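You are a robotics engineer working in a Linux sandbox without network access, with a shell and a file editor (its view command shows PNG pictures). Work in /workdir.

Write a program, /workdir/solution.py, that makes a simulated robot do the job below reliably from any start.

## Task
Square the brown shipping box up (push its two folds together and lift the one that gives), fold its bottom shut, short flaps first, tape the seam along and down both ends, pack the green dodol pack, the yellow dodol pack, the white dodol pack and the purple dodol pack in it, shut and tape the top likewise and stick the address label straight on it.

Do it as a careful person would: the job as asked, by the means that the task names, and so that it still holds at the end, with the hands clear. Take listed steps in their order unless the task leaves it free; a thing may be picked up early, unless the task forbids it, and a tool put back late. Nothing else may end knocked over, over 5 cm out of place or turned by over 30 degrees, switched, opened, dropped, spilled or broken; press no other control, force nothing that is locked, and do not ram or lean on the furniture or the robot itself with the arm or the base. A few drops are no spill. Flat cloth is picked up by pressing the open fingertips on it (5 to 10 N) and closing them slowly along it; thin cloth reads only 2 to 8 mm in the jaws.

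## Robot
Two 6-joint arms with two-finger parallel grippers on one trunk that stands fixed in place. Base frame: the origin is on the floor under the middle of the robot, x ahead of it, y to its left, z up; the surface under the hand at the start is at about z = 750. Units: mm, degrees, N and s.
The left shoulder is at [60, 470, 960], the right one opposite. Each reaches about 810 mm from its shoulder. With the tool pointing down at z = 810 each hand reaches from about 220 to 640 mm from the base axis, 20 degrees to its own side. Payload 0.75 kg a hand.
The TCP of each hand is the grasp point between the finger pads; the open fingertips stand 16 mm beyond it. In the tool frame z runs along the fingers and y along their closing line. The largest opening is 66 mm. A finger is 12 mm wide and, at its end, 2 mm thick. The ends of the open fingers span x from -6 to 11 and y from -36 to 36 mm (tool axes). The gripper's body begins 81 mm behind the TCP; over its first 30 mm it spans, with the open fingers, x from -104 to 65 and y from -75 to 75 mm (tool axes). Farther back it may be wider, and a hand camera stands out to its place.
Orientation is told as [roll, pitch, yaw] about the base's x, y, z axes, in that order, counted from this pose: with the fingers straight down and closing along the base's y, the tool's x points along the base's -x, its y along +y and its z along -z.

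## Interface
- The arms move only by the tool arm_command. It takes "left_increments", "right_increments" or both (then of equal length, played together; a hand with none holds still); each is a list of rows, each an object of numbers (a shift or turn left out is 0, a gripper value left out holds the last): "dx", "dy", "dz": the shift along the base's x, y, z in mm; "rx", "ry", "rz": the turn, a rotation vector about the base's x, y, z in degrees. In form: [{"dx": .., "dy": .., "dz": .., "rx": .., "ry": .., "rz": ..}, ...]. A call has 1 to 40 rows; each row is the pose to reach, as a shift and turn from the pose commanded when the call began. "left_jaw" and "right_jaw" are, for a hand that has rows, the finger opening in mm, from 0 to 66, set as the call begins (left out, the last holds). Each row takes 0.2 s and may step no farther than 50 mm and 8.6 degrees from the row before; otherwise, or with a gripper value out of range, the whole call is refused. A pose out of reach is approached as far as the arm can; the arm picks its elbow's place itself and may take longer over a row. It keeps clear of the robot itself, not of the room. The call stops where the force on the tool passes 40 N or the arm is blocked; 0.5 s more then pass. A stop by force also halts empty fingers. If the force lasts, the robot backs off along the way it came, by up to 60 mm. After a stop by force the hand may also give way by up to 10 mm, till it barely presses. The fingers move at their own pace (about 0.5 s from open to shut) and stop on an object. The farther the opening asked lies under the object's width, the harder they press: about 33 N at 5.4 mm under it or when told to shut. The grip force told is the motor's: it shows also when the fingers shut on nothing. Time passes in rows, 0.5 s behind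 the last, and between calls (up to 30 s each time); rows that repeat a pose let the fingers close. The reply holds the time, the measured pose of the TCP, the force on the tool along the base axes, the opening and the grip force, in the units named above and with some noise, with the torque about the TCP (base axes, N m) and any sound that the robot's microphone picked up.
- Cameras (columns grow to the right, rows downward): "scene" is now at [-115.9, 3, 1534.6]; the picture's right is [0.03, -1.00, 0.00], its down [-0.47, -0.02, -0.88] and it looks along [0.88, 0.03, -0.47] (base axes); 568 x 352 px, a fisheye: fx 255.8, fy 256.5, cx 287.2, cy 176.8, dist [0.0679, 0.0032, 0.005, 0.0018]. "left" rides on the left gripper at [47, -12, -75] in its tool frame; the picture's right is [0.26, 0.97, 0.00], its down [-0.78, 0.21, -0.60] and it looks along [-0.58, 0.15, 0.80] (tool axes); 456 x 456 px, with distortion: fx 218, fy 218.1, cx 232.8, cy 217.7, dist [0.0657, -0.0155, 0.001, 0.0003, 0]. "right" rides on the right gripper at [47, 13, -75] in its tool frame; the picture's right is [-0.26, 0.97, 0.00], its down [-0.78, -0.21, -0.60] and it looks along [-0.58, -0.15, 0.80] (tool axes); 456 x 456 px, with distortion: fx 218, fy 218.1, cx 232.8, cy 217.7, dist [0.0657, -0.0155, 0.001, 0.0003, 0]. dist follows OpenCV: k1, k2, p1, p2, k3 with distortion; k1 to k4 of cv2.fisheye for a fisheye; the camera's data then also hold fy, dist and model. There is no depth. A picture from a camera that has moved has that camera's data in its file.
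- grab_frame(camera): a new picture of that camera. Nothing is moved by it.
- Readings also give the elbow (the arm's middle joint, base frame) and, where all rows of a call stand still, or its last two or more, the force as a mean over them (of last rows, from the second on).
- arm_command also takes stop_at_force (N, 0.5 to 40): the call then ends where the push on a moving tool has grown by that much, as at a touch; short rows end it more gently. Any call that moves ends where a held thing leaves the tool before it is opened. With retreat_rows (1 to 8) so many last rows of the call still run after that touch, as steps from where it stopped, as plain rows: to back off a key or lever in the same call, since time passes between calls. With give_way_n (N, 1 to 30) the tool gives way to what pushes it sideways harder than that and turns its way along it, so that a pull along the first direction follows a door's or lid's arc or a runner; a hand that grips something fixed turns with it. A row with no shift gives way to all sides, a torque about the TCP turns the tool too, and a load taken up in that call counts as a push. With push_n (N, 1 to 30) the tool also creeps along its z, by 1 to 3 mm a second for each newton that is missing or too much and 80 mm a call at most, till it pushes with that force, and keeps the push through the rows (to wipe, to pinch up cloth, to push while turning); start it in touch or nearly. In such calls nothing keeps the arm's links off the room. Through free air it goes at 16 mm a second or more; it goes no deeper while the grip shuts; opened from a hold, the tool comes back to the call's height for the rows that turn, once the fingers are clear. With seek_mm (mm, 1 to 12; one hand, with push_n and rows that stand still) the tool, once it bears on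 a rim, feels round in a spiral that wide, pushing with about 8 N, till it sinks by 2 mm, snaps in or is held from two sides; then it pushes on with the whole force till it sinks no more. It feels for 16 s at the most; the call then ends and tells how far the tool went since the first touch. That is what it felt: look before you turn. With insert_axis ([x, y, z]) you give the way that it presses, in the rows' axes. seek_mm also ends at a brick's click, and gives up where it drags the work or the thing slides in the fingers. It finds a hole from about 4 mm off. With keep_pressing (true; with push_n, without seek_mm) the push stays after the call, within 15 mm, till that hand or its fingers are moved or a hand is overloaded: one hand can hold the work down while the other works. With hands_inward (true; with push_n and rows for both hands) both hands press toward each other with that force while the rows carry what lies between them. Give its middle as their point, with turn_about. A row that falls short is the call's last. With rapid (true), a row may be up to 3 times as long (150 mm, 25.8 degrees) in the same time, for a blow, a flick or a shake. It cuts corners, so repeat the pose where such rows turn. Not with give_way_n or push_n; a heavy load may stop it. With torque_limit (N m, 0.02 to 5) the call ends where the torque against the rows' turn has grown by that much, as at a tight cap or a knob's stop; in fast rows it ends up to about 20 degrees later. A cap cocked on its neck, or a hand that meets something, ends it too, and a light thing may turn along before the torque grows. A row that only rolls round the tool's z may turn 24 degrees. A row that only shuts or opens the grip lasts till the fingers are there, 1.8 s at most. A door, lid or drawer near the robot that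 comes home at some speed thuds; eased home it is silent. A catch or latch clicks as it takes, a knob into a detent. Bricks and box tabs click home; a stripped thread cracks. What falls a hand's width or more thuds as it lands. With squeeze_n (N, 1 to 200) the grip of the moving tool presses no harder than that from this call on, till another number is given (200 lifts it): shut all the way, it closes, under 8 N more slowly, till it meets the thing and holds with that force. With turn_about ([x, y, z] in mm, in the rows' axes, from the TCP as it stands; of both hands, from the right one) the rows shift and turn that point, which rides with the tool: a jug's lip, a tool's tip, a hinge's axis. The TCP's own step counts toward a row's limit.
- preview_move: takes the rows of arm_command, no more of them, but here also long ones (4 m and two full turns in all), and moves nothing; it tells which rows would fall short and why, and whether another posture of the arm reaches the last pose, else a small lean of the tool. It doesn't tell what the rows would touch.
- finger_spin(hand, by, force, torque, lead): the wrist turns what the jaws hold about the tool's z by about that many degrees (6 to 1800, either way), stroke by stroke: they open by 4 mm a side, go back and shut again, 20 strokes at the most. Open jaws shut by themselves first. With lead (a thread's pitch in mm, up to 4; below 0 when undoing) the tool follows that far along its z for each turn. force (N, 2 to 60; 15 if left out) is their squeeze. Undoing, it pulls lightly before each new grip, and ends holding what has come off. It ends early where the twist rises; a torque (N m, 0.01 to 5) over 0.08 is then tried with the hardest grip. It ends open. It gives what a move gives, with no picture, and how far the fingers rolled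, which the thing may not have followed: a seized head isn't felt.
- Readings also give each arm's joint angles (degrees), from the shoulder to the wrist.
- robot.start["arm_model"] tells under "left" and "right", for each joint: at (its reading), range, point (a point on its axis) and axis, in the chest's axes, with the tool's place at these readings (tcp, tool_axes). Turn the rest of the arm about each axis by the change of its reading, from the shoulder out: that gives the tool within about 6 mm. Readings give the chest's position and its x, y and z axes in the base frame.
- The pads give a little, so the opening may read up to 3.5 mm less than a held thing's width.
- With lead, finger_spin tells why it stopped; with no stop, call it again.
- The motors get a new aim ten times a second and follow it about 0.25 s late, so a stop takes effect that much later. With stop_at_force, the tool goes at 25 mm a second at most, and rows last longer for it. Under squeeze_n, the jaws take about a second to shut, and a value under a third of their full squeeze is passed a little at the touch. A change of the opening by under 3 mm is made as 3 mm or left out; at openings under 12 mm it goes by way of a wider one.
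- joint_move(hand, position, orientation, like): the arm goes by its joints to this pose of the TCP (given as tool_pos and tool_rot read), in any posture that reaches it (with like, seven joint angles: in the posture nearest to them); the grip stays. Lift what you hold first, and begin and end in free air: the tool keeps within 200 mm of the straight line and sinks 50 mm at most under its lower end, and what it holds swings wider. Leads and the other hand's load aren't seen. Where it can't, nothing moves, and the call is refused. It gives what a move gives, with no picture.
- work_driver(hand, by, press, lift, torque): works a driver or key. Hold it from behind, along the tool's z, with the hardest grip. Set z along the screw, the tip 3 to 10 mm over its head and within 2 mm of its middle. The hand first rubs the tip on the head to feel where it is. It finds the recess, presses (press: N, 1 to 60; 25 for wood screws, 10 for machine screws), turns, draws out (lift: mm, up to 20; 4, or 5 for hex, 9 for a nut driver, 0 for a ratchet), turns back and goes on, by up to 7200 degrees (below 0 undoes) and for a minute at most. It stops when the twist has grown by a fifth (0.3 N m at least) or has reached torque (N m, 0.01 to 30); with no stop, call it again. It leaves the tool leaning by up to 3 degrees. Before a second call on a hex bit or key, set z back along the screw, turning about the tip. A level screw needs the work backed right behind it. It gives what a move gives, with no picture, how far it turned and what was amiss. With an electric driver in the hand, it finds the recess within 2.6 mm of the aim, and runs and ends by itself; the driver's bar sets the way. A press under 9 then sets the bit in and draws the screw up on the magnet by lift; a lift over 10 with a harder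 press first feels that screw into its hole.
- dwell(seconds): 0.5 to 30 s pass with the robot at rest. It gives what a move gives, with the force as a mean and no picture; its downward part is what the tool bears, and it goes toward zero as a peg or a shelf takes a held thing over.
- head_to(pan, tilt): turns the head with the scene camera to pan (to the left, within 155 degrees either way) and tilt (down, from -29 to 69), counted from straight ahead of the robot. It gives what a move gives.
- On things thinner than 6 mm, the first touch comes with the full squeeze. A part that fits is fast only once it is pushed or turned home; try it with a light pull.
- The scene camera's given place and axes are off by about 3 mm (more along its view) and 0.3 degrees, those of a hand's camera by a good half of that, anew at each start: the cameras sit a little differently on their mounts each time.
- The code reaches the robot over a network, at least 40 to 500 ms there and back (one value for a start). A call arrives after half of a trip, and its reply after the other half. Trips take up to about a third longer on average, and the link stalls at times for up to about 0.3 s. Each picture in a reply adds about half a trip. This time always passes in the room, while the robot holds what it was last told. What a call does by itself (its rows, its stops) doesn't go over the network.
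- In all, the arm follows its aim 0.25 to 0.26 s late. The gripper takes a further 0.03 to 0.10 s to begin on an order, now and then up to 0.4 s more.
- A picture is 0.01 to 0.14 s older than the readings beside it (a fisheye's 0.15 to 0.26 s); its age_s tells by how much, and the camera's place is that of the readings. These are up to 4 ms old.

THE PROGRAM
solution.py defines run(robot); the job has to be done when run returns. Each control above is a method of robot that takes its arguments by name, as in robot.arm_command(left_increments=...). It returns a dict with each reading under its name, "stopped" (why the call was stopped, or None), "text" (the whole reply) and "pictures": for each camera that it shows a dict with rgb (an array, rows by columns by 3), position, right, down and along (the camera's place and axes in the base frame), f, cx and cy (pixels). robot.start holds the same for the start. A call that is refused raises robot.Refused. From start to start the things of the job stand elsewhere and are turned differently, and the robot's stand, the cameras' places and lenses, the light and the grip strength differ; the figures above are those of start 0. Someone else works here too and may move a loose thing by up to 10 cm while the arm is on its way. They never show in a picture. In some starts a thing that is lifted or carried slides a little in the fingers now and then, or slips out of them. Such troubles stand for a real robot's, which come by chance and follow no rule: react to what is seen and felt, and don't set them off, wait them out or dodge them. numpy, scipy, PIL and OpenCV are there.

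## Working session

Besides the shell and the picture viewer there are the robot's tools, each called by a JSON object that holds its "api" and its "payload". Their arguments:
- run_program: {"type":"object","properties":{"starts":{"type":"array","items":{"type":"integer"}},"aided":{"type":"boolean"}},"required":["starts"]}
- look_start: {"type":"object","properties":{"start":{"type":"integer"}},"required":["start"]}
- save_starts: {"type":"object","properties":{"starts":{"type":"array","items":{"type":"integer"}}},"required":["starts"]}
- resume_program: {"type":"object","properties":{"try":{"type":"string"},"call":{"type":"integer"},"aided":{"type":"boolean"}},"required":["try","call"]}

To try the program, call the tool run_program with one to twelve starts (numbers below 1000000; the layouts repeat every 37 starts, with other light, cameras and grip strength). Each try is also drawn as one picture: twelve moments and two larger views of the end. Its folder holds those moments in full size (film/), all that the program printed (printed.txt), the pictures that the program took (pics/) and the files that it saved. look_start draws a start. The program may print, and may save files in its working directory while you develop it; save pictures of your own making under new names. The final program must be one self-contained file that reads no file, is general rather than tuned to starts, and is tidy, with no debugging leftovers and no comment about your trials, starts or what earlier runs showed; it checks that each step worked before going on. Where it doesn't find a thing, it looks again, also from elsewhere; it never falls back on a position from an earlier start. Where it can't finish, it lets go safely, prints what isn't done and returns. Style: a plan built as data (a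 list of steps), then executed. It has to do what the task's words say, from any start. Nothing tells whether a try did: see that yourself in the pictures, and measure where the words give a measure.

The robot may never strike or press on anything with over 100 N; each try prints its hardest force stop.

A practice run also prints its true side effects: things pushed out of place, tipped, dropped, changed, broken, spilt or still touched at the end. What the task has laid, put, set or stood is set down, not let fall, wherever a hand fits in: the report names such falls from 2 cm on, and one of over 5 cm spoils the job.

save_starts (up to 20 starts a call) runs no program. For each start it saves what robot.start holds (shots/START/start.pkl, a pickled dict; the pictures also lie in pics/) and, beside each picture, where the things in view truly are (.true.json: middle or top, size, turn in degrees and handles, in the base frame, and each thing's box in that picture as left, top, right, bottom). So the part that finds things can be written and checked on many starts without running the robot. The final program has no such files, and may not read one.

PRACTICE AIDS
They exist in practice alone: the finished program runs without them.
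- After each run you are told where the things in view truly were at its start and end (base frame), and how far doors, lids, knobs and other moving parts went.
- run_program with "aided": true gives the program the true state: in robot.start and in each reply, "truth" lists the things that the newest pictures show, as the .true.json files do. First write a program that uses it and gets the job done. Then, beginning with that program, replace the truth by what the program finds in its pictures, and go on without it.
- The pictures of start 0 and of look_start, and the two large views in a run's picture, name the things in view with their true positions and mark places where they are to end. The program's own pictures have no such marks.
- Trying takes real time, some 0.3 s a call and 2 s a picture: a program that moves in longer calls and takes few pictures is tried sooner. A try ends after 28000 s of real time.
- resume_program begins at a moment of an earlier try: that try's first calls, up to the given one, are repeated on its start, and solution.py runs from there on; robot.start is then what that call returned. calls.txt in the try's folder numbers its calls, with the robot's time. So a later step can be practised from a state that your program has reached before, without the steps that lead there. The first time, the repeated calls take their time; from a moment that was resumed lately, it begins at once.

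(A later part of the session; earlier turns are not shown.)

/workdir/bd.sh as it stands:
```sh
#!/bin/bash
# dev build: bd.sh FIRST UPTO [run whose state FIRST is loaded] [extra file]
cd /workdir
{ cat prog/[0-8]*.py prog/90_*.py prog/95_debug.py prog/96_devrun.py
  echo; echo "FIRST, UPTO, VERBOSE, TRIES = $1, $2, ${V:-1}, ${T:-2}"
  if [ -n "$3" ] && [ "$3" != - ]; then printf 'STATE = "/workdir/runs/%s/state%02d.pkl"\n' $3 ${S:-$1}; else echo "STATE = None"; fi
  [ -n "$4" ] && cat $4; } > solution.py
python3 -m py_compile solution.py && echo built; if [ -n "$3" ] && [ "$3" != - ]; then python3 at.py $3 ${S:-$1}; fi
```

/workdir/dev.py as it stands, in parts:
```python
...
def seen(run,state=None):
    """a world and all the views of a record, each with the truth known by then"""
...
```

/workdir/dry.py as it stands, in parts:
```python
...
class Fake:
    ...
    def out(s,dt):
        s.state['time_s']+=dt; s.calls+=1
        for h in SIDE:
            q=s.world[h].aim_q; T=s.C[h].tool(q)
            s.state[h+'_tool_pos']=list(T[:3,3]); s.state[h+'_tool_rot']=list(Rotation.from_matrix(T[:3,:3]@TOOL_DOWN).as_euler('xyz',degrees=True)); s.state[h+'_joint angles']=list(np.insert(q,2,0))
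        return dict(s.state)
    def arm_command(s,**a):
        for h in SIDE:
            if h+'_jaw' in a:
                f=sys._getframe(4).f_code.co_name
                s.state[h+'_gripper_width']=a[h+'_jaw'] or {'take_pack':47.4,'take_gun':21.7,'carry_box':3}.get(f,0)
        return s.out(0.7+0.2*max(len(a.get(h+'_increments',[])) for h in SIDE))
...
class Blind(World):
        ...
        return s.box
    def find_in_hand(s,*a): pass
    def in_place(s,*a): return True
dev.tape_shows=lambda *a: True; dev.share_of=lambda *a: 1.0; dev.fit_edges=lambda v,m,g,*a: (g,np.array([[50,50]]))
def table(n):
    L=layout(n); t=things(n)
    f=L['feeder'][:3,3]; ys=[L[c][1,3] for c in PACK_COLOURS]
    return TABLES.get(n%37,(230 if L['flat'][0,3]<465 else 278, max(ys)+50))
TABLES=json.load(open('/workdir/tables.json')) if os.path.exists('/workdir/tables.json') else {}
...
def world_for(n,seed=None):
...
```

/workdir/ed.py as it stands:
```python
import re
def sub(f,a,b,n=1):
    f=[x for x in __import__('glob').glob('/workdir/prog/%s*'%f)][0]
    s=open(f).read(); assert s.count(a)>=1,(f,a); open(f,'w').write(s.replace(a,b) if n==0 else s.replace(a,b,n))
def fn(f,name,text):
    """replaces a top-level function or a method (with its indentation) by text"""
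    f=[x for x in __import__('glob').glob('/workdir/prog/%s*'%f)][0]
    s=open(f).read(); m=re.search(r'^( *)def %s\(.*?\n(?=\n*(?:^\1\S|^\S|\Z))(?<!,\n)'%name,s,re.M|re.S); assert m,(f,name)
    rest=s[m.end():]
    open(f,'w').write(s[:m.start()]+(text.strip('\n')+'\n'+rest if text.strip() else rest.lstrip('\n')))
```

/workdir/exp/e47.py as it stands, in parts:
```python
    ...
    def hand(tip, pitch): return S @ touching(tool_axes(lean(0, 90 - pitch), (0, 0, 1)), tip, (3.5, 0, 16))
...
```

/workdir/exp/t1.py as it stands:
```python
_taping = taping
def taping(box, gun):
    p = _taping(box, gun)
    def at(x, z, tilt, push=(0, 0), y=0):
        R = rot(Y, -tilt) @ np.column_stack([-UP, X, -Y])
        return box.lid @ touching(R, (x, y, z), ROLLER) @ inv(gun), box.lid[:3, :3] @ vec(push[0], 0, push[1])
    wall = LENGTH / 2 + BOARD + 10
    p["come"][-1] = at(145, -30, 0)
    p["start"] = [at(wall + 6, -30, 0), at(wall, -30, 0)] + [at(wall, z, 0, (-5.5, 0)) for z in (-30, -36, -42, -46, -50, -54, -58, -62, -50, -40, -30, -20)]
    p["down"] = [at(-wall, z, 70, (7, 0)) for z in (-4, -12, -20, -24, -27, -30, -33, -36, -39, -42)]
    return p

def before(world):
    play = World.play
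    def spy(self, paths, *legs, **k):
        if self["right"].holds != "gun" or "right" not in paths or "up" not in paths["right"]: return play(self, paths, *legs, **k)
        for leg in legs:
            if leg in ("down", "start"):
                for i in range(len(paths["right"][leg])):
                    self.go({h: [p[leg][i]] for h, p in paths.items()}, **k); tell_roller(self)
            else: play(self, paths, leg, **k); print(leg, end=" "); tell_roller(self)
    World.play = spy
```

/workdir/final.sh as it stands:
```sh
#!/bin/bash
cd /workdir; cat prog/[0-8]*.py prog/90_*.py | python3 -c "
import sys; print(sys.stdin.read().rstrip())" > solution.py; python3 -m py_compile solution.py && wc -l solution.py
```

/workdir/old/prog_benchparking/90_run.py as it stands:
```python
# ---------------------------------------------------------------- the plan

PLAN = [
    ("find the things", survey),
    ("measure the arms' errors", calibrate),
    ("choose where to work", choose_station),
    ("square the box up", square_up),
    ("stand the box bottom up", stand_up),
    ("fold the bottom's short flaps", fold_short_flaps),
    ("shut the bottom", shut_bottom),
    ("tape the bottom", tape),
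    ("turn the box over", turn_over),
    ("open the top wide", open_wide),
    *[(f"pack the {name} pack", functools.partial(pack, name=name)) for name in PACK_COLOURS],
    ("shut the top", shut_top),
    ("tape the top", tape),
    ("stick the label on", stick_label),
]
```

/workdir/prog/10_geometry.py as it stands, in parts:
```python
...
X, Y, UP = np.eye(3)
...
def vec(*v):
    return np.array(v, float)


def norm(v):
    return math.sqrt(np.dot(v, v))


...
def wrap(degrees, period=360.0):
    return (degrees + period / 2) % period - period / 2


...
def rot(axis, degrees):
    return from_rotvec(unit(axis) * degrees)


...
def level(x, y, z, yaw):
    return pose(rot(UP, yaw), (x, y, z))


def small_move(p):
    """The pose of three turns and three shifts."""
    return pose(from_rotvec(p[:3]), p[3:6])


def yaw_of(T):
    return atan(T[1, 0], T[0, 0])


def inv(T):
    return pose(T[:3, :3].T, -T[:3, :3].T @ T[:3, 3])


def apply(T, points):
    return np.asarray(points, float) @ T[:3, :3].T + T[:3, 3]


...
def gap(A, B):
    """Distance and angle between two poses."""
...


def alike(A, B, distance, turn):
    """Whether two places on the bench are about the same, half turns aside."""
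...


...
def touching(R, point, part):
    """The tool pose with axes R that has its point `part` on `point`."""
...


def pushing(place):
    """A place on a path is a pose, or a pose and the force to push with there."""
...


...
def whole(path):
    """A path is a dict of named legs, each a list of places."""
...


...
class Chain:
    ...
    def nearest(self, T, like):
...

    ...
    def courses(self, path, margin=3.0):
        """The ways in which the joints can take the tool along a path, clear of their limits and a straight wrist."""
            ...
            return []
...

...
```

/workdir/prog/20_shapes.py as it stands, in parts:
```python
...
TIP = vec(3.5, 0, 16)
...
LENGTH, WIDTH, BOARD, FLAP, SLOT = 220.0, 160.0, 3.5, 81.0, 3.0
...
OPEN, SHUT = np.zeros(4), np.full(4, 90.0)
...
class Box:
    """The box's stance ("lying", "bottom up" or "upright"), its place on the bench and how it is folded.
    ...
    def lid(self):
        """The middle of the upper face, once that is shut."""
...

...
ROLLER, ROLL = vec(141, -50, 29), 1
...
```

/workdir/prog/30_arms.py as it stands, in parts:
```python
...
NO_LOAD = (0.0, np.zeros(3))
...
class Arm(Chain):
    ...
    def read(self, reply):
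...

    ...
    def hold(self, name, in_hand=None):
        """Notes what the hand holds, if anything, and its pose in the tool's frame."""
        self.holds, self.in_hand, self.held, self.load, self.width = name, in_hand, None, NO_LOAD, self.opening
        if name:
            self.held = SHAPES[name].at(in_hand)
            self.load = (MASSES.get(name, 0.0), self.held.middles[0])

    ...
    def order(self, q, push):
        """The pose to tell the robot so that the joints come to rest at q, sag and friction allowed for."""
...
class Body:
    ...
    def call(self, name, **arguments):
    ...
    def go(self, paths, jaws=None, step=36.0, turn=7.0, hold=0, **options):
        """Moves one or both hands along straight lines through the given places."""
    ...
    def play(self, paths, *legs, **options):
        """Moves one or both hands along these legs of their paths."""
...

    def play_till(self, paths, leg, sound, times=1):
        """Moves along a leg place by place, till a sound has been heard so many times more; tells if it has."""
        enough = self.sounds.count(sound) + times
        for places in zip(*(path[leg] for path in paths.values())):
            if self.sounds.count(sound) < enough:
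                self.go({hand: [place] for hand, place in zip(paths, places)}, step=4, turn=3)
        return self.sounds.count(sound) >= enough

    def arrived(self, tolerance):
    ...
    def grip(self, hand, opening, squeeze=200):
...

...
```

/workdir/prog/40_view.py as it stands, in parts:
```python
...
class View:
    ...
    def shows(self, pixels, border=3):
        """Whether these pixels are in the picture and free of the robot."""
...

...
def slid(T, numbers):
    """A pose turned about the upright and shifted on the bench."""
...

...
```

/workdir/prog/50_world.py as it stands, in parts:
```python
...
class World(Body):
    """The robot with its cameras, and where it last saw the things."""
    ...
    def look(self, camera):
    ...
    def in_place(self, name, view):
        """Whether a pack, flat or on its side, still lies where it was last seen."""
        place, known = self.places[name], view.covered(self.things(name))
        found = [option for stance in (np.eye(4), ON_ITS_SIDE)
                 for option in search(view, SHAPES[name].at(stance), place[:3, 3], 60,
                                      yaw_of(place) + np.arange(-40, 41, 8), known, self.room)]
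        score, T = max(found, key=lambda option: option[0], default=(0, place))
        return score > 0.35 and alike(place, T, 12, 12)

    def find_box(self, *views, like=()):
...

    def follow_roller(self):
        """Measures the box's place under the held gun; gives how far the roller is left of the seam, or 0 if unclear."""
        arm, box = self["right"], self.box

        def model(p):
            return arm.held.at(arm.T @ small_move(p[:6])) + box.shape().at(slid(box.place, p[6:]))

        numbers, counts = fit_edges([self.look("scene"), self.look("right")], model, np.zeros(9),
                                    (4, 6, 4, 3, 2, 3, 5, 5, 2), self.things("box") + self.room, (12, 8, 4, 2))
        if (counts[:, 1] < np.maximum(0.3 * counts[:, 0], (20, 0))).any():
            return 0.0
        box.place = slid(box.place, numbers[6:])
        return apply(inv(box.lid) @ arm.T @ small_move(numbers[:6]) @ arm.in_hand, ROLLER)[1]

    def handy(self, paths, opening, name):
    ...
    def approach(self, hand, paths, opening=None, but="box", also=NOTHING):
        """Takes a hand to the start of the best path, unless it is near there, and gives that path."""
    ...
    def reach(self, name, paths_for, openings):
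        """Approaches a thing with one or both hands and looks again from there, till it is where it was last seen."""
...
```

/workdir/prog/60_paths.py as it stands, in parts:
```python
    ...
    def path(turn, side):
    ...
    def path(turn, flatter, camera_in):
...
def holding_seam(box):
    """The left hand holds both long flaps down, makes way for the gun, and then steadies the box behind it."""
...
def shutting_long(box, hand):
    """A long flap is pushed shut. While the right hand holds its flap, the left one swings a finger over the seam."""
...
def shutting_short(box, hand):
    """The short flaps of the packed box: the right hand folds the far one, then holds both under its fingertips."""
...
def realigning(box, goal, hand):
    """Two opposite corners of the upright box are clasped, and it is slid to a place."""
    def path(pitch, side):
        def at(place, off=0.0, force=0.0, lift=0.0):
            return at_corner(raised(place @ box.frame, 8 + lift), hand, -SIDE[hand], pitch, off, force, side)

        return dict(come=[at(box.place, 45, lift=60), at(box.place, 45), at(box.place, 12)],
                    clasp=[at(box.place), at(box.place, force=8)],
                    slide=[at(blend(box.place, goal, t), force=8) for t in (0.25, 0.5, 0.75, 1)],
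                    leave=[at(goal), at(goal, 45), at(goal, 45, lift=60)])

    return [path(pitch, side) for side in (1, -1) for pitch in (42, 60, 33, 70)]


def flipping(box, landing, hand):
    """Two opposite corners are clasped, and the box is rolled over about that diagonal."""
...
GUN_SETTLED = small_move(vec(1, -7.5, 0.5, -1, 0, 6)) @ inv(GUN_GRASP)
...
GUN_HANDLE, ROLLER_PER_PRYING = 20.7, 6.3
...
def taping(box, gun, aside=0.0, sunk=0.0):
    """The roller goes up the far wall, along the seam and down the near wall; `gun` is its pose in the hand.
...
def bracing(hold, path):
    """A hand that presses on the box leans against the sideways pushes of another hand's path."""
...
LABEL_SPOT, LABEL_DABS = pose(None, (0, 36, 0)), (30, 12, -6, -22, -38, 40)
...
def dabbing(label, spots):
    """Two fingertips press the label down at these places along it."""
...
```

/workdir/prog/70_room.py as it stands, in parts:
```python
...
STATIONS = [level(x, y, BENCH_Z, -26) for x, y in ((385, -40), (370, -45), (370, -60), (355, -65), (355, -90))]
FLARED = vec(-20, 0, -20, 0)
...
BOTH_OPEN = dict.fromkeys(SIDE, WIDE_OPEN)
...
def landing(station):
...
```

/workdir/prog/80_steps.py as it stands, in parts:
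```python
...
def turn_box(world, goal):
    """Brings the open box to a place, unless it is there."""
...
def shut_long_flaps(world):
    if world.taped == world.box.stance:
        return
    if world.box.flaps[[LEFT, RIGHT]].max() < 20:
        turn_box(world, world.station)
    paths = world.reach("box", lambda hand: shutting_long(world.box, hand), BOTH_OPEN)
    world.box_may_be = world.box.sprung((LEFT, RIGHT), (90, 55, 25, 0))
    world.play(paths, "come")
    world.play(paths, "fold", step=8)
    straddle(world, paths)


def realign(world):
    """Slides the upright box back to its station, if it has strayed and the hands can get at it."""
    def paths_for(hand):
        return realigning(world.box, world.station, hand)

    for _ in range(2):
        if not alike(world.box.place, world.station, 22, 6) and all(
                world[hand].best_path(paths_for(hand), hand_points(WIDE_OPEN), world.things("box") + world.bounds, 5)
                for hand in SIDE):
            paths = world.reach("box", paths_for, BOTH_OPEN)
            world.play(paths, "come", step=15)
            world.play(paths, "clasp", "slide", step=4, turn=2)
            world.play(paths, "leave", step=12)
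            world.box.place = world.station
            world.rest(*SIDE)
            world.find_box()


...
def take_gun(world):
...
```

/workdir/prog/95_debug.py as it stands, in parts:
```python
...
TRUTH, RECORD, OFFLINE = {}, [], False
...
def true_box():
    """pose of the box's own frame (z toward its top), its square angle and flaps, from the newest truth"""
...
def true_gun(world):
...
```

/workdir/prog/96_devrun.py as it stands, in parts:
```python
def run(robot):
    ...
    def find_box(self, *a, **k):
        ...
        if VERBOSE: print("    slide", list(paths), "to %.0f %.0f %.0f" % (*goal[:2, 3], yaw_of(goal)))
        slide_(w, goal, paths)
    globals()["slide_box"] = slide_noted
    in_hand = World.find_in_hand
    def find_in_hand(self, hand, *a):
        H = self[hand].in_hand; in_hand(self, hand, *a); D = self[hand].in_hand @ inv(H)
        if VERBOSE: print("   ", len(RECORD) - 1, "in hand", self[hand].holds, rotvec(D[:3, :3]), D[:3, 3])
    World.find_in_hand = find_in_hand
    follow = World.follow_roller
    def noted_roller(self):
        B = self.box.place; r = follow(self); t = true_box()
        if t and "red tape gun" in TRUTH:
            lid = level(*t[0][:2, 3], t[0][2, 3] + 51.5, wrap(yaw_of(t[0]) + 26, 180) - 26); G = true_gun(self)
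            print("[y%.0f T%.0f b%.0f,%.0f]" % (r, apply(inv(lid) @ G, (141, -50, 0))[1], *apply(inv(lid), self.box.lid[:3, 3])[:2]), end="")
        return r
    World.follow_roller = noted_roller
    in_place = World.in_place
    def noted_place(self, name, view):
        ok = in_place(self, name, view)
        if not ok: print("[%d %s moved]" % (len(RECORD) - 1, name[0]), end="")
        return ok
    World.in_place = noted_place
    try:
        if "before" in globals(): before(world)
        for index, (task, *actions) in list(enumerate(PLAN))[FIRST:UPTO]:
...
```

```bash
cd /workdir && grep -n "def alike" -A6 prog/10_geometry.py && cat > e1.py <<'E'
from ed import *
fn('60','taping','''def taping(box, gun):
    """The roller goes up the far wall, along the seam and down the near wall; `gun` is its pose in the hand.

    It rounds each edge without pushing, or the soft arm would hook it there.
    """
    def at(x, z, tilt, push=(0, 0), y=0):
        R = rot(Y, -tilt) @ np.column_stack([-UP, X, -Y])
        # A push toward the robot also deflects the arm to the left.
        y += 1.7 * min(push[0], 0)
        return box.lid @ touching(R, (x, y, z), ROLLER) @ inv(gun), box.lid[:3, :3] @ vec(push[0], 0, push[1])

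    radius = 10.0
    wall = LENGTH / 2 + BOARD + radius
    return dict(come=[at(150, 40, 0, y=-130), at(150, -20, 0), at(145, -30, 0), at(wall + 6, -30, 0)],
                touch=[at(wall, -30, 0), at(wall, -30, 0, (-5.5, 0)), at(wall, -33, 0, (-5.5, 0))],
                start=[at(wall, z, 0, (-5.5, 0)) for z in range(-36, -58, -3)],
                up=[at(wall, -14, 0, (-5.5, 0)), at(wall, -10, 0, (-2, 0)), at(wall + 2, -6, 0), at(wall + 2, 8, 0),
                    at(wall - 2, 20, 0), at(103, 20, 0)],
                begin=[at(103, radius, 0)] + [at(103, radius, 0, (0, -8))] * 2 + [at(35, radius, 10, (0, -8))],
                along=[at(-40, radius, 36, (0, -9), 3), at(-80, radius, 46, (0, -9), 3)],
                over=[at(-113, radius, 54, (0, -9)), at(-121, 7, 56, (0, -5)), at(-wall - 8, -2, 62),
                      at(-wall - 6, -8, 70), at(-wall, -8, 70)],
                down=[at(-wall, z, 70, (7, 0)) for z in range(-8, -57, -3)],
                cut=[at(-wall, -33, 55, (4, 0))] + [at(-wall - 2, -34, tilt, (5, 0)) for tilt in range(41, 25, -3)],
                off=[at(-wall - 4, -34, 40), at(-150, -34, 40)],
                leave=[at(-160, 20, 20, y=-30), at(-160, 60, 20, y=-160)])
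''')
sub('30','''    def play_till(self, paths, leg, sound, times=1):
        """Moves along a leg place by place, till a sound has been heard so many times more; tells if it has."""
        enough = self.sounds.count(sound) + times
        for places in zip(*(path[leg] for path in paths.values())):
            if self.sounds.count(sound) < enough:
                self.go({hand: [place] for hand, place in zip(paths, places)}, step=4, turn=3)
        return self.sounds.count(sound) >= enough
''','''    def listening(self, paths, leg):
        """Moves along a leg place by place, and at each one yields the sounds heard on the way there."""
        for places in zip(*(path[leg] for path in paths.values())):
            before = len(self.sounds)
            self.go({hand: [place] for hand, place in zip(paths, places)}, step=4, turn=3)
            yield self.sounds[before:]
''')
fn('80','tape','''def roller_depth(world):
    """How far the roller is below the lid. A push on it pries the fingers apart, and the gun sinks in the grip."""
    arm = world["right"]
    return ROLLER_PER_PRYING * (arm.opening - GUN_HANDLE) - apply(inv(world.box.lid) @ arm.T, arm.tip)[2]


def tape(world):
    """Tapes the seam while the left hand holds the flaps down. The tape rips off the roll as it sticks."""
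    if world.taped == world.box.stance:
        return
    arm = world["right"]

    def paths(hold=None):
        right = taping(world.box, arm.in_hand)
        return dict({"left": bracing(left["left"][hold][-1], right)} if hold else {}, right=right)

    take_gun(world)
    world.find_box(world.look("scene"))
    left = {"left": holding_seam(world.box)}
    world.approach("right", [paths()["right"]])
    world.find_in_hand("right", world.look("scene"), world.look("right"))
    arm.tip = apply(arm.in_hand, ROLLER)
    rips = world.sounds.count("rip")
    world.play(paths(), "come", step=20, turn=5)
    world.play(paths("hold"), "touch", step=4)
    rips = max(rips + 1, world.sounds.count("rip"))
    begun = any(world.sounds.count("rip") > rips for _ in world.listening(paths("hold"), "start"))
    world.play(paths("hold"), "up", "begin", step=5, turn=3)
    world.play(left, "leave", step=12)
    world.follow_box()
    world.play(paths(), "along", step=5, turn=3)
    world.play(left, "steady", step=8)
    world.follow_box()
    world.play(paths("steady"), "over", step=4, turn=3)
    for heard in world.listening(paths("steady"), "down"):
        if (ended := "rip" in heard and roller_depth(world) > 33) or roller_depth(world) > 55:
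            break
    for heard in world.listening(paths("steady"), "cut"):
        if "snap" in heard:
            break
    world.play(paths("steady"), "off", step=4, turn=3)
    if begun and ended:
        world.taped = world.box.stance
    world.play(paths(), "leave", step=15)
    world.play(left, "free", step=15)
''')
sub('50','''    def follow_roller(self):
        """Measures the box's place under the held gun; gives how far the roller is left of the seam, or 0 if unclear."""
''','''    def follow_box(self):
        """Measures how far the box has shifted under the held gun, if enough of it shows."""
''')
sub('50','''        if (counts[:, 1] < np.maximum(0.3 * counts[:, 0], (20, 0))).any():
            return 0.0
        box.place = slid(box.place, numbers[6:])
        return apply(inv(box.lid) @ arm.T @ small_move(numbers[:6]) @ arm.in_hand, ROLLER)[1]
''','''        if (counts[:, 1] >= np.maximum(0.3 * counts[:, 0], (20, 0))).all():
            box.place = slid(box.place, numbers[6:])
''')
sub('80','''        turn_box(world, world.station)
    paths = world.reach("box", lambda hand: shutting_long(world.box, hand), BOTH_OPEN)''','''        turn_box(world, world.station)
    realign(world)
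    paths = world.reach("box", lambda hand: shutting_long(world.box, hand), BOTH_OPEN)''')
sub('80','world.station, 22, 6)','world.station, 18, 5)')
sub('80','Slides the upright box back to its station','Slides the standing box back to its station')
sub('60','Two opposite corners of the upright box are clasped','Two opposite corners of the standing box are clasped')
sub('50','''        return score > 0.35 and alike(place, T, 12, 12)
''','''        off = inv(place) @ T
        return score > 0.35 and (np.abs([*off[:2, 3], wrap(yaw_of(off), 180)]) < (20, 12, 12)).all()
''')
E
python3 e1.py; grep -n "def wrap" -A4 prog/10_geometry.py; grep -n "def search" -A32 prog/40_view.py
```

```text
108:def alike(A, B, distance, turn):
109-    """Whether two places on the bench are about the same, half turns aside."""
110-    return gap(A, B)[0] < distance and abs(wrap(yaw_of(A) - yaw_of(B), 180)) < turn
111-
112-
113-def lean(bearing, tilt):
114-    """The direction that leans from straight down toward a bearing."""
36:def wrap(degrees, period=360.0):
37-    return (degrees + period / 2) % period - period / 2
38-
39-
40-def cross(a, b):
125:def search(view, solids, middle, radius, yaws, known, room):
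126-    """Level poses near `middle` in which a thing explains the picture's colours, with their scores, the best first.
127-
128-    `known` masks what other things cover.
129-    """
130-    points = solids.points(40)
131-    height, size = points[:, 2].mean(), np.linalg.norm(points - UP * points[:, 2].mean(), axis=1).max()
132-    pitch, ground = max(2.5, size / 32, radius / 140), "deck" if middle[2] > DECK_Z - 1 else "bench"
133-
134-    def grid(half):
135-        steps = np.arange(-math.ceil(half / pitch), math.ceil(half / pitch) + 1) * pitch
136-        return np.stack(np.meshgrid(middle[0] + steps, middle[1] + steps, middle[2] + height, indexing="ij"), -1)[:, :, 0]
137-
138-    plane, patch = grid(radius + 1.5 * size), grid(1.5 * size)
139-    pixels = view.project(plane)
140-    free = view.shows(pixels) * (1 - sample(known, pixels))
141-    colours = [colour for colour in dict.fromkeys(solids.colours) if colour in COLOURS]
142-    maps = {c: ((sample(view.likeness(c), pixels) - 0.35) * free).astype(np.float32) for c in colours + [ground]}
143-    scores = []
144-    for yaw in yaws:
145-        depth = solids.at(level(*middle, yaw)).hits(view.eye, (patch - view.eye).reshape(-1, 3))
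146-        seen = np.where(np.isfinite(depth.min(1)), np.array(solids.colours)[depth.argmin(1)], "")
147-        seen = seen.reshape(patch.shape[:2])
148-        inside = (seen != "").astype(np.float32)
149-        ring = cv2.dilate(inside, np.ones((7, 7))) - inside
150-        inside, ring = inside / inside.sum(), ring / ring.sum()
151-        scores.append(cv2.filter2D(maps[ground], -1, 0.4 * ring - inside) + sum(
152-            cv2.filter2D(maps[c], -1, inside * (seen == c) - 0.6 * ring / len(colours)) for c in colours))
153-    score, turn = np.max(scores, 0), np.argmax(scores, 0)
154-    allowed = np.linalg.norm(plane[..., :2] - middle[:2], axis=-1) <= radius
155-    allowed[allowed] = np.abs(room.distance(plane[allowed] - height * UP)) < 12
156-    found = []
157-    while allowed.any() and len(found) < 5:
```

```bash
cd /workdir && grep -n "\.tip" prog/*.py; grep -n "def torques" -A16 prog/10_geometry.py; git -C /workdir log --oneline 2>/dev/null | head -3
```

```text
prog/30_arms.py:18:        self.push, self.tip = np.zeros(3), TIP
prog/30_arms.py:92:        torques = self.torques(q, self.load, push, self.tip)
prog/80_steps.py:201:    world["left"].tip = vec(11, 34, 16)
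prog/80_steps.py:203:    world["left"].tip = vec(11, 0, 16)
prog/80_steps.py:331:    return ROLLER_PER_PRYING * (arm.opening - GUN_HANDLE) - apply(inv(world.box.lid) @ arm.T, arm.tip)[2]
prog/80_steps.py:349:    arm.tip = apply(arm.in_hand, ROLLER)
235:    def torques(self, q, load, push, tip):
236-        """What each joint bears (N m) with a held `load` (kg, middle) while the tool's point `tip` pushes."""
237-        T, elbow, wrist = self.forward(q)
238-        s, shoulder = self.sign, self.shoulder
239-        pitch, forearm = rot(UP, s * q[0])[:, 1], unit(wrist - elbow)
240-        axes = np.array([s * UP, pitch, pitch, s * forearm, rot(forearm, s * q[3]) @ pitch, s * T[:3, 2]])
241-        origins = np.array([shoulder, shoulder, elbow, wrist, wrist, wrist])
242-        torques, weight = np.zeros(6), -9.81 * UP
243-        for force, at, joints in ((0.8 * weight, shoulder + 0.75 * (elbow - shoulder), 2),
244-                                  (0.75 * weight, elbow + 0.55 * (wrist - elbow), 3),
245-                                  (0.9 * weight, apply(T, (-8, 0, -120)), 6),
246-                                  (load[0] * weight, apply(T, load[1]), 6), (-push, apply(T, tip), 6)):
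247-            torques[:joints] += (axes[:joints] * np.cross((at - origins[:joints]) / 1000, force)).sum(1)
248-        return torques
249-
250-    def clearance(self, course, points, obstacles, needed=-math.inf):
251-        """How near the points of the hand, and the forearm, come to the obstacles; gives up once below `needed`."""
```

```bash
cd /workdir && grep -n "def save_state" -A22 prog/95_debug.py; cat > t10.py <<'E'
from dev import *
import dry
w=dry.world_for(3); w.station=STATIONS[0]; arm=w['right']
roll=apply(GUN_SETTLED,ROLLER); print('roller in tool',roll.round())
def cmp(name,path):
    q=arm.courses(whole(path))[0][0]; out=[]
    for leg,places in path.items():
        worst=(0,0,np.zeros(3))
        for p in places:
            T,push=pushing(p); q=arm.nearest(T,q)
            arm.tip=TIP; arm.aim_q=q; A=arm.order(q,push); arm.tip=roll; B=arm.order(q,push)
            d=apply(B,TIP)-apply(A,TIP)
            if norm(d)>worst[0]: worst=(norm(d),gap(A,B)[1],d)
        if worst[0]>0: out.append('%s %s %.1fdeg'%(leg,worst[2].round(),worst[1]))
    print(name,*out,sep=' | ')
b=Box('bottom up',w.station,flaps=SHUT); u=Box('upright',w.station,flaps=FLARED)
cmp('flip',flipping(b,landing(w.station),'right')[0])
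cmp('short',shutting_short(u,'right')[0])
cmp('long',shutting_long(u,'right')[0])
cmp('dab',dabbing(u.lid@LABEL_SPOT,LABEL_DABS)[0])
E
python3 t10.py
```

```text
79:def save_state(world, index):
80-    if OFFLINE: return
81-    state = {k: v for k, v in vars(world).items() if k not in ("robot", "reply")}
82-    with open("state%02d.pkl" % index, "wb") as f: Pickler(f).dump((len(RECORD), state, dict(TRUTH)))
83-
84-
85-class Pickler(pickle.Pickler):
86-    def persistent_id(self, x):
87-        if isinstance(x, type) and x.__name__ in ("Arm", "Chain", "Box", "Solids", "View", "Layout"): return x.__name__
88-
89-
90-class Unpickler(pickle.Unpickler):
91-    def persistent_load(self, name): return globals()[name]
92-
93-
94-def load_state(world, path):
95-    with open(path, "rb") as f: calls, state, truth = Unpickler(f).load()
96-    vars(world).update(state); world.shapes["gun"] = next(g for g in GUN_STANCES if np.allclose(g.middles, world.shapes["gun"].middles)); TRUTH.update({k: dict(x, call=-1) for k, x in truth.items()})
97-    return calls
98-
99-
100-
101-
roller in tool [127.  31. 141.]
flip | clasp [-4.  3. -0.] 1.1deg | lift [-4.  3. -0.] 1.1deg | rise [-4.  3. -3.] 1.1deg | roll [ 9. -6.  1.] 1.9deg | lower [2. 1. 3.] 1.2deg | put [2. 1. 3.] 1.1deg
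short | fold [-3.  1. -1.] 0.8deg | span [-2. -2. -3.] 1.0deg | press [-5. -6. -5.] 1.9degTraceback (most recent call last):
  File "/workdir/t10.py", line 19, in <module>
    cmp('long',shutting_long(u,'right')[0])
    ~~~^^^^^^^^^^^^^^^^^^^^^^^^^^^^^^^^^^^^
  File "/workdir/t10.py", line 6, in cmp
    q=arm.courses(whole(path))[0][0]; out=[]
      ~~~~~~~~~~~~~~~~~~~~~~~~^^^
IndexError: list index out of range
```

```bash
cd /workdir && cat > e2.py <<'E'
from ed import *
sub('30','''        self.push, self.tip = np.zeros(3), TIP
        self.heading, self.bias = np.zeros(6), np.zeros((2, 6))
''','''        self.push, self.heading, self.bias = np.zeros(3), np.zeros(6), np.zeros((2, 6))
''')
sub('30','''        self.holds, self.in_hand, self.held, self.load, self.width = name, in_hand, None, NO_LOAD, self.opening
''','''        self.holds, self.in_hand, self.width = name, in_hand, self.opening
        self.held, self.load, self.tip = None, NO_LOAD, TIP
''')
s=open('prog/96_devrun.py').read()
a=s.index('    follow = World.follow_roller'); b=s.index('    in_place = World.in_place')
s=s[:a]+'''    depth_ = roller_depth; seen = [None]
    def noted_depth(w):
        d = depth_(w); t = true_box()
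        if seen[0] != len(RECORD) and "rip" in w.reply["text"]:
            seen[0] = len(RECORD); T = ""
            if t and "red tape gun" in TRUTH:
                lid = level(*t[0][:2, 3], t[0][2, 3] + 51.5, wrap(yaw_of(t[0]) + 26, 180) - 26); T = "T%.0f" % -apply(inv(lid) @ true_gun(w), (141, -48, 0))[2]
            print("[d%.0f%s]" % (d, T), end="")
        return d
    globals()["roller_depth"] = noted_depth
'''+s[b:]
open('prog/96_devrun.py','w').write(s)
s=open('dry.py').read()
s=s.replace("    def find_in_hand(s,*a): pass\n","    def find_in_hand(s,*a): pass\n    def follow_box(s): pass\n    def call(s,name,**a):\n        r=super().call(name,**a)\n        if sys._getframe(3).f_code.co_name=='listening': s.sounds+=['rip']\n        return r\n")
open('dry.py','w').write(s)
E
python3 e2.py; python3 dry.py 3 23; cat exp/stock.py; S=86 ./bd.sh 6 8 100_start31 exp/stock.py
```

```text
3 st 385,-40 FAILED put the packs aside: the green pack is not square between the fingers t16 cpu0
23 st 370,-45 FAILED put the packs aside: the green pack is not square between the fingers t20 cpu0
def before(world): take_stock(world)
built
resume 100_start31 call 499 ['499', '1462.6', 's', 'grab_frame'] grab_frame
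```

```bash
cd /workdir && sed -i 's/f=sys._getframe(4).f_code.co_name/f=sys._getframe(5).f_code.co_name/' dry.py && python3 dry.py 3 23
```

```text
3 st 385,-40 l:g l:y l:w l:p R 490,-177,-90>450,-100,-90 sq 450,-100,-90 label left 0 +1 t1241 cpu13
23 st 370,-45 l:g l:y l:w l:p R 472,-350,-113>390,-180,-113 sq 390,-180,-113 label right 35 +1 t1254 cpu10
```

{"api": "resume_program", "payload": {"try": "100_start31", "call": 499, "aided": true}}

```text
start 31: the program ran to its end; ended at 1798 s after 108 calls; force stops 1, the hardest at 46 N; side effects: order soursop is still touched; order ginger is still touched; order coconut is still touched; order yam is still touched; picture: runs/101_start31/film.png
truly, at the start (base frame, mm): green dodol pack middle [361.0, 147.0, 768.0], turned -7.0 degrees; brown shipping box inside top [494.0, -170.0, 833.0], turned -109.0 degrees; yellow dodol pack middle [347.0, 41.0, 768.0], turned 72.0 degrees; white dodol pack middle [483.0, 145.0, 768.0], turned -9.0 degrees; purple dodol pack middle [465.0, 30.0, 768.0], turned 134.0 degrees; address label middle [639.0, 77.0, 825.0], turned -125.0 degrees; brown shipping box left bottom flap middle [464.0, -127.0, 758.0], turned to 0.0 degrees (shut 90.0, open 0.0); brown shipping box front bottom flap middle [450.0, -154.0, 752.0], turned to 0.0 degrees (shut 90.0, open 0.0); brown shipping box back bottom flap middle [397.0, -305.0, 761.0], turned to 0.0 degrees (shut 90.0, open 0.0); brown shipping box left wall middle [544.0, -155.0, 758.0], turned to 2.0 degrees (shut 90.0, open 0.0); label feeder middle [671.0, 55.0, 787.0], turned -125.0 degrees; brown shipping box back wall middle [481.0, -335.0, 761.0], turned to 178.0 degrees (shut 90.0, open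 0.0)
truly, at the end (base frame, mm): brown shipping box middle [449.0, -125.0, 800.0], turned -123.0 degrees; green dodol pack middle [57.0, 86.0, 851.0], turned -90.0 degrees; yellow dodol pack middle [-42.0, 87.0, 851.0], turned 90.0 degrees; white dodol pack middle [59.0, 216.0, 851.0], turned -90.0 degrees; purple dodol pack middle [-40.0, 217.0, 851.0], turned 90.0 degrees; address label middle [639.0, 77.0, 825.0], turned -125.0 degrees; brown shipping box left top flap middle [439.0, 11.0, 885.0], turned to 0.1 degrees (shut 90.0, open 0.0); brown shipping box right top flap middle [318.0, -177.0, 885.0], turned to 0.1 degrees (shut 90.0, open 0.0); brown shipping box front top flap middle [448.0, -124.0, 889.0], turned to 1.4 degrees (shut 90.0, open 0.0); brown shipping box back top flap middle [308.0, -41.0, 889.0], turned to -0.0 degrees (shut 90.0, open 0.0); brown shipping box left wall middle [439.0, 11.0, 800.0], turned to 87.6 degrees (shut 90.0, open 0.0); brown shipping box right wall middle [318.0, -177.0, 800.0], turned to 87.6 degrees (shut 90.0, open 0.0); brown shipping box back wall middle [308.0, -41.0, 800.0], turned to 92.4 degrees (shut 90.0, open 0.0); brown shipping box left bottom flap middle [419.0, -24.0, 756.0], turned to 90.0 degrees (shut 90.0, open 0.0); brown shipping box right bottom flap middle [339.0, -142.0, 756.0], turned to 90.0 degrees (shut 90.0, open 0.0); brown shipping box front bottom flap middle [415.0, -103.0, 752.0], turned to 90.2 degrees (shut 90.0, open 0.0)
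truly, parts that move: brown shipping box left bottom flap turns from 90 (shut) to 0 (open) degrees: 0 at the start, 0 to 145.8 on the way, 90 at the end; brown shipping box front bottom flap turns from 90 (shut) to 0 (open) degrees: 0 at the start, -2.3 to 90.3 on the way, 90.2 at the end; brown shipping box back bottom flap turns from 90 (shut) to 0 (open) degrees: 0 at the start, -2 to 90.3 on the way, 90.2 at the end; brown shipping box left wall turns from 90 (shut) to 0 (open) degrees: 2 at the start, 2 to 135 on the way, 87.6 at the end; brown shipping box back wall turns from 90 (shut) to 0 (open) degrees: 178 at the start, 45 to 178 on the way, 92.4 at the end; brown shipping box left top flap turns from 90 (shut) to 0 (open) degrees: 0 at the start, 0 to 0.2 on the way, 0.1 at the end; brown shipping box front top flap turns from 90 (shut) to 0 (open) degrees: 0 at the start, -3.9 to 9.2 on the way, 1.4 at the end; brown shipping box back top flap turns from 90 (shut) to 0 (open) degrees: 0 at the start, -4 to 4.9 on the way, -0 at the end
    11 box b 417 -53 -19 sq 91 [90 90 90 90]
    17 box b 419 -53 -19 sq 91 [90 90 90 90] TRUE sq 88 [90 90 90 90] err 3.3 -0.6 -0.0 yaw 0.0 tilt 0
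    23 box b 384 -36 -26 sq 91 [90 90 90 90]
    28 box b 384 -36 -26 sq 91 [90 90 90 90] TRUE sq 88 [90 90 90 90] err 3.1 -0.3 0.0 yaw 0.4 tilt 0
    42 box b 385 -39 -26 sq 91 [90 90 90 90] TRUE sq 88 [90 90 90 90] err 3.6 -0.2 0.0 yaw 0.9 tilt 0
    45 in hand gun [ 0.  -0.1 -0.2] [-2.7  1.  -0.8]
[d19T21][d19T19][d19T21][d22T23][d29T32][d33T34][d36T38][d38T40]    88 box b 400 -51 -25 sq 94 [82 90 90 90]
6 shut and tape the bottom call 91 t 1748 rrrrrrrrrrrrrrrrrrS
    98 box b 400 -52 -25 sq 94 [90 90 90 90] TRUE sq 88 [90 90 90 90] err 0.7 -1.4 0.0 yaw -0.2 tilt 0
    108 box u 383 -87 -121 sq 90 [0 1 5 4] TRUE sq 88 [0 0 1 0] err 0.9 5.8 0.0 yaw 2.3 tilt 0
7 turn the box over call 108 t 1798
```

```bash
cd /workdir && sed -i 's/and "rip" in w.reply\["text"\]:/and re.search(r"heard:.*rip", w.reply["text"]):/' prog/96_devrun.py && ./final.sh && awk 'length>120 {print FILENAME": "FNR": "length}' prog/[0-8]*.py prog/90*.py; python3 - <<'E'
import ast,re,collections
s=open('/workdir/solution.py').read(); t=ast.parse(s)
names=collections.Counter(re.findall(r'\w+',s))
defs=set()
for n in ast.walk(t):
    if isinstance(n,(ast.FunctionDef,ast.ClassDef)): defs.add(n.name)
    if isinstance(n,ast.Name) and isinstance(n.ctx,ast.Store): defs.add(n.id)
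    if isinstance(n,ast.Attribute) and isinstance(n.ctx,ast.Store): defs.add(n.attr)
    if isinstance(n,ast.arg): defs.add(n.arg)
    if isinstance(n,(ast.Import,ast.ImportFrom)): defs|={a.asname or a.name for a in n.names}
print([d for d in defs if names[d]<2])
E
python3 -m pyflakes solution.py 2>&1 | head; cat prog/00_head.py prog/10_geometry.py
```

```text
2592 solution.py
prog/30_arms.py: 174: 128
prog/40_view.py: 136: 122
prog/40_view.py: 278: 123
prog/40_view.py: 300: 121
prog/40_view.py: 305: 125
prog/60_paths.py: 304: 123
prog/80_steps.py: 425: 123
['__add__']
python3.13: No module named pyflakes
"""Squares a flat shipping box up, shuts and tapes its bottom, packs it, shuts and tapes its top and labels it."""

import contextlib
import functools
import itertools
import math
import re

import cv2
import numpy as np
from scipy.spatial.transform import Rotation


class Failed(Exception):
    """A step did not work."""


# ---------------------------------------------------------------- geometry (mm, degrees)

X, Y, UP = np.eye(3)
SIDE = {"left": 1.0, "right": -1.0}
OTHER = {"left": "right", "right": "left"}


def vec(*v):
    return np.array(v, float)


def norm(v):
    return math.sqrt(np.dot(v, v))


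def unit(v):
    return np.asarray(v, float) / norm(v)


def sin(degrees):
    return math.sin(math.radians(degrees))


def cos(degrees):
    return math.cos(math.radians(degrees))


def atan(y, x):
    return math.degrees(math.atan2(y, x))


def acos(x):
    return math.degrees(math.acos(max(-1.0, min(1.0, x))))


def wrap(degrees, period=360.0):
    return (degrees + period / 2) % period - period / 2


def cross(a, b):
    return vec(a[1] * b[2] - a[2] * b[1], a[2] * b[0] - a[0] * b[2], a[0] * b[1] - a[1] * b[0])


def from_rotvec(v):
    return cv2.Rodrigues(np.radians(np.asarray(v, float)))[0]


def rotvec(R):
    return np.degrees(cv2.Rodrigues(np.ascontiguousarray(R))[0].ravel())


def rot(axis, degrees):
    return from_rotvec(unit(axis) * degrees)


def pose(R=None, p=None):
    T = np.eye(4)
    if R is not None:
        T[:3, :3] = R
    if p is not None:
        T[:3, 3] = p
    return T


def level(x, y, z, yaw):
    return pose(rot(UP, yaw), (x, y, z))


def small_move(p):
    """The pose of three turns and three shifts."""
    return pose(from_rotvec(p[:3]), p[3:6])


def yaw_of(T):
    return atan(T[1, 0], T[0, 0])


def inv(T):
    return pose(T[:3, :3].T, -T[:3, :3].T @ T[:3, 3])


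def apply(T, points):
    return np.asarray(points, float) @ T[:3, :3].T + T[:3, 3]


def shifted(T, d):
    return pose(T[:3, :3], T[:3, 3] + d)


def raised(T, height):
    return shifted(T, UP * height)


def backed(T, distance):
    return shifted(T, -distance * T[:3, 2])


def blend(A, B, t):
    R = from_rotvec(t * rotvec(B[:3, :3] @ A[:3, :3].T)) @ A[:3, :3]
    return pose(R, A[:3, 3] + t * (B[:3, 3] - A[:3, 3]))


def gap(A, B):
    """Distance and angle between two poses."""
    return norm(A[:3, 3] - B[:3, 3]), acos(((A[:3, :3] * B[:3, :3]).sum() - 1) / 2)


def alike(A, B, distance, turn):
    """Whether two places on the bench are about the same, half turns aside."""
    return gap(A, B)[0] < distance and abs(wrap(yaw_of(A) - yaw_of(B), 180)) < turn


def lean(bearing, tilt):
    """The direction that leans from straight down toward a bearing."""
    return vec(cos(bearing) * sin(tilt), sin(bearing) * sin(tilt), -cos(tilt))


def tool_axes(along, closing):
    """Axes of a tool whose fingers point `along` and close as nearly as can be along `closing`."""
    z = unit(along)
    y = unit(closing - z * np.dot(closing, z))
    return np.column_stack([cross(y, z), y, z])


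def touching(R, point, part):
    """The tool pose with axes R that has its point `part` on `point`."""
    return pose(R, point - R @ np.asarray(part, float))


def pushing(place):
    """A place on a path is a pose, or a pose and the force to push with there."""
    return place if isinstance(place, tuple) else (place, np.zeros(3))


def spaced(starts, paths, step, turn):
    """The paths of one or two hands cut into rows of pose and push that keep in step with each other."""
    rows, at = {h: [] for h in paths}, {h: pushing(place) for h, place in starts.items()}
    for i in range(max(map(len, paths.values()))):
        to = {h: pushing(p[min(i, len(p) - 1)]) for h, p in paths.items()}
        n = math.ceil(max(max(*np.divide(gap(at[h][0], to[h][0]), (step, turn)), norm(at[h][1] - to[h][1]) / 3, 1)
                          for h in paths))
        for h in paths:
            rows[h] += [(blend(at[h][0], to[h][0], k / n), at[h][1] + k / n * (to[h][1] - at[h][1]))
                        for k in range(1, n + 1)]
        at = to
    return rows


def whole(path):
    """A path is a dict of named legs, each a list of places."""
    return [place for leg in path.values() for place in leg]


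def along(path, step=30.0, turn=7.0):
    """Closely spaced poses of one path."""
    poses = [pushing(place)[0] for place in path]
    return [T for T, _ in spaced({0: poses[0]}, {0: poses}, step, turn)[0]]


# ---------------------------------------------------------------- arm kinematics

UPPER_ARM, UPPER_ARM_BEND, FOREARM, HAND_LENGTH = 305.9, 11.31, 300.0, 199.8
JOINT_LOW = vec(-175, -104, 22, -175, -105, -175)
JOINT_HIGH = vec(175, 70, 178, 175, 126, 175)
TOOL_DOWN = np.diag([-1.0, 1.0, -1.0])


def turn_zy(a, b):
    """A turn about z, then one about the turned y."""
    ca, sa, cb, sb = cos(a), sin(a), cos(b), sin(b)
    return np.array([[ca * cb, -sa, ca * sb], [sa * cb, ca, sa * sb], [-sb, 0, cb]])


def joint_margin(q):
    return float(min((q - JOINT_LOW).min(), (JOINT_HIGH - q).min()))


class Chain:
    """The links and the six joints of an arm."""

    def __init__(self, hand):
        self.hand, self.sign, self.shoulder = hand, -SIDE[hand], vec(59.7, 470 * SIDE[hand], 960)

    def forward(self, q):
        """Tool pose, elbow and wrist."""
        s = self.sign
        elbow = self.shoulder + turn_zy(s * q[0], q[1] + UPPER_ARM_BEND)[:, 2] * UPPER_ARM
        R = turn_zy(s * q[0], q[1] + q[2])
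        wrist = elbow + R[:, 2] * FOREARM
        R = R @ turn_zy(s * q[3], q[4]) @ turn_zy(s * q[5], 0)
        return pose(R, wrist + R[:, 2] * HAND_LENGTH), elbow, wrist

    def tool(self, q):
        return self.forward(q)[0]

    def farther(self, place, by):
        """A place moved away from the shoulder."""
        return shifted(place, by * unit((place[:3, 3] - self.shoulder) * (1, 1, 0)))

    def postures(self, T):
        """Both wrist postures for a tool pose, within the joints' ranges or not; none if it is too far."""
        s, w = self.sign, T[:3, 3] - T[:3, 2] * HAND_LENGTH - self.shoulder
        d = norm(w)
        if not 60 < d < UPPER_ARM + FOREARM:
            return []
        swing = atan(w[1], w[0])
        q1 = acos(w[2] / d) - acos((UPPER_ARM ** 2 + d * d - FOREARM ** 2) / (2 * UPPER_ARM * d)) - UPPER_ARM_BEND
        q2 = 180 - acos((UPPER_ARM ** 2 + FOREARM ** 2 - d * d) / (2 * UPPER_ARM * FOREARM)) + UPPER_ARM_BEND
        M = turn_zy(swing, q1 + q2).T @ T[:3, :3]
        a, b, c = atan(M[1, 2], M[0, 2]), acos(M[2, 2]), atan(M[2, 1], -M[2, 0])
        return [vec(s * swing, q1, q2, s * a, b, s * c),
                vec(s * swing, q1, q2, s * wrap(a + 180), -b, s * wrap(c + 180))]

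    def nearest(self, T, like):
        return min(self.postures(T), key=lambda q: np.abs(wrap(q - like))[3:].sum(), default=None)

    def follow(self, poses, q, margin=1.5):
        """Joint angles along closely spaced poses from the posture q on; None where the arm cannot follow."""
        course = []
        for T in poses:
            last, q = q, self.nearest(T, q)
            if q is None or joint_margin(q) < margin or np.abs(q - last).max() > 45:
                return None
            course.append(q)
        return course

    def courses(self, path, margin=3.0):
        """The ways in which the joints can take the tool along a path, clear of their limits and a straight wrist."""
        if not all(self.postures(pushing(place)[0]) for place in path):
            return []
        poses = along(path)
        courses = [self.follow(poses, q, margin) for q in self.postures(poses[0])]
        return [course for course in courses if course and min(abs(q[4]) for q in course) > margin + 2]

    def torques(self, q, load, push, tip):
        """What each joint bears (N m) with a held `load` (kg, middle) while the tool's point `tip` pushes."""
        T, elbow, wrist = self.forward(q)
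        s, shoulder = self.sign, self.shoulder
        pitch, forearm = rot(UP, s * q[0])[:, 1], unit(wrist - elbow)
        axes = np.array([s * UP, pitch, pitch, s * forearm, rot(forearm, s * q[3]) @ pitch, s * T[:3, 2]])
        origins = np.array([shoulder, shoulder, elbow, wrist, wrist, wrist])
        torques, weight = np.zeros(6), -9.81 * UP
        for force, at, joints in ((0.8 * weight, shoulder + 0.75 * (elbow - shoulder), 2),
                                  (0.75 * weight, elbow + 0.55 * (wrist - elbow), 3),
                                  (0.9 * weight, apply(T, (-8, 0, -120)), 6),
                                  (load[0] * weight, apply(T, load[1]), 6), (-push, apply(T, tip), 6)):
            torques[:joints] += (axes[:joints] * np.cross((at - origins[:joints]) / 1000, force)).sum(1)
        return torques

    def clearance(self, course, points, obstacles, needed=-math.inf):
        """How near the points of the hand, and the forearm, come to the obstacles; gives up once below `needed`."""
        least = math.inf
        for q in course:
            T, elbow, wrist = self.forward(q)
            least = min(least, obstacles.clearance(apply(T, points)),
                        obstacles.clearance(np.linspace(elbow, wrist, 12), 90) - 32)
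            if least < needed:
                break
        return least
```

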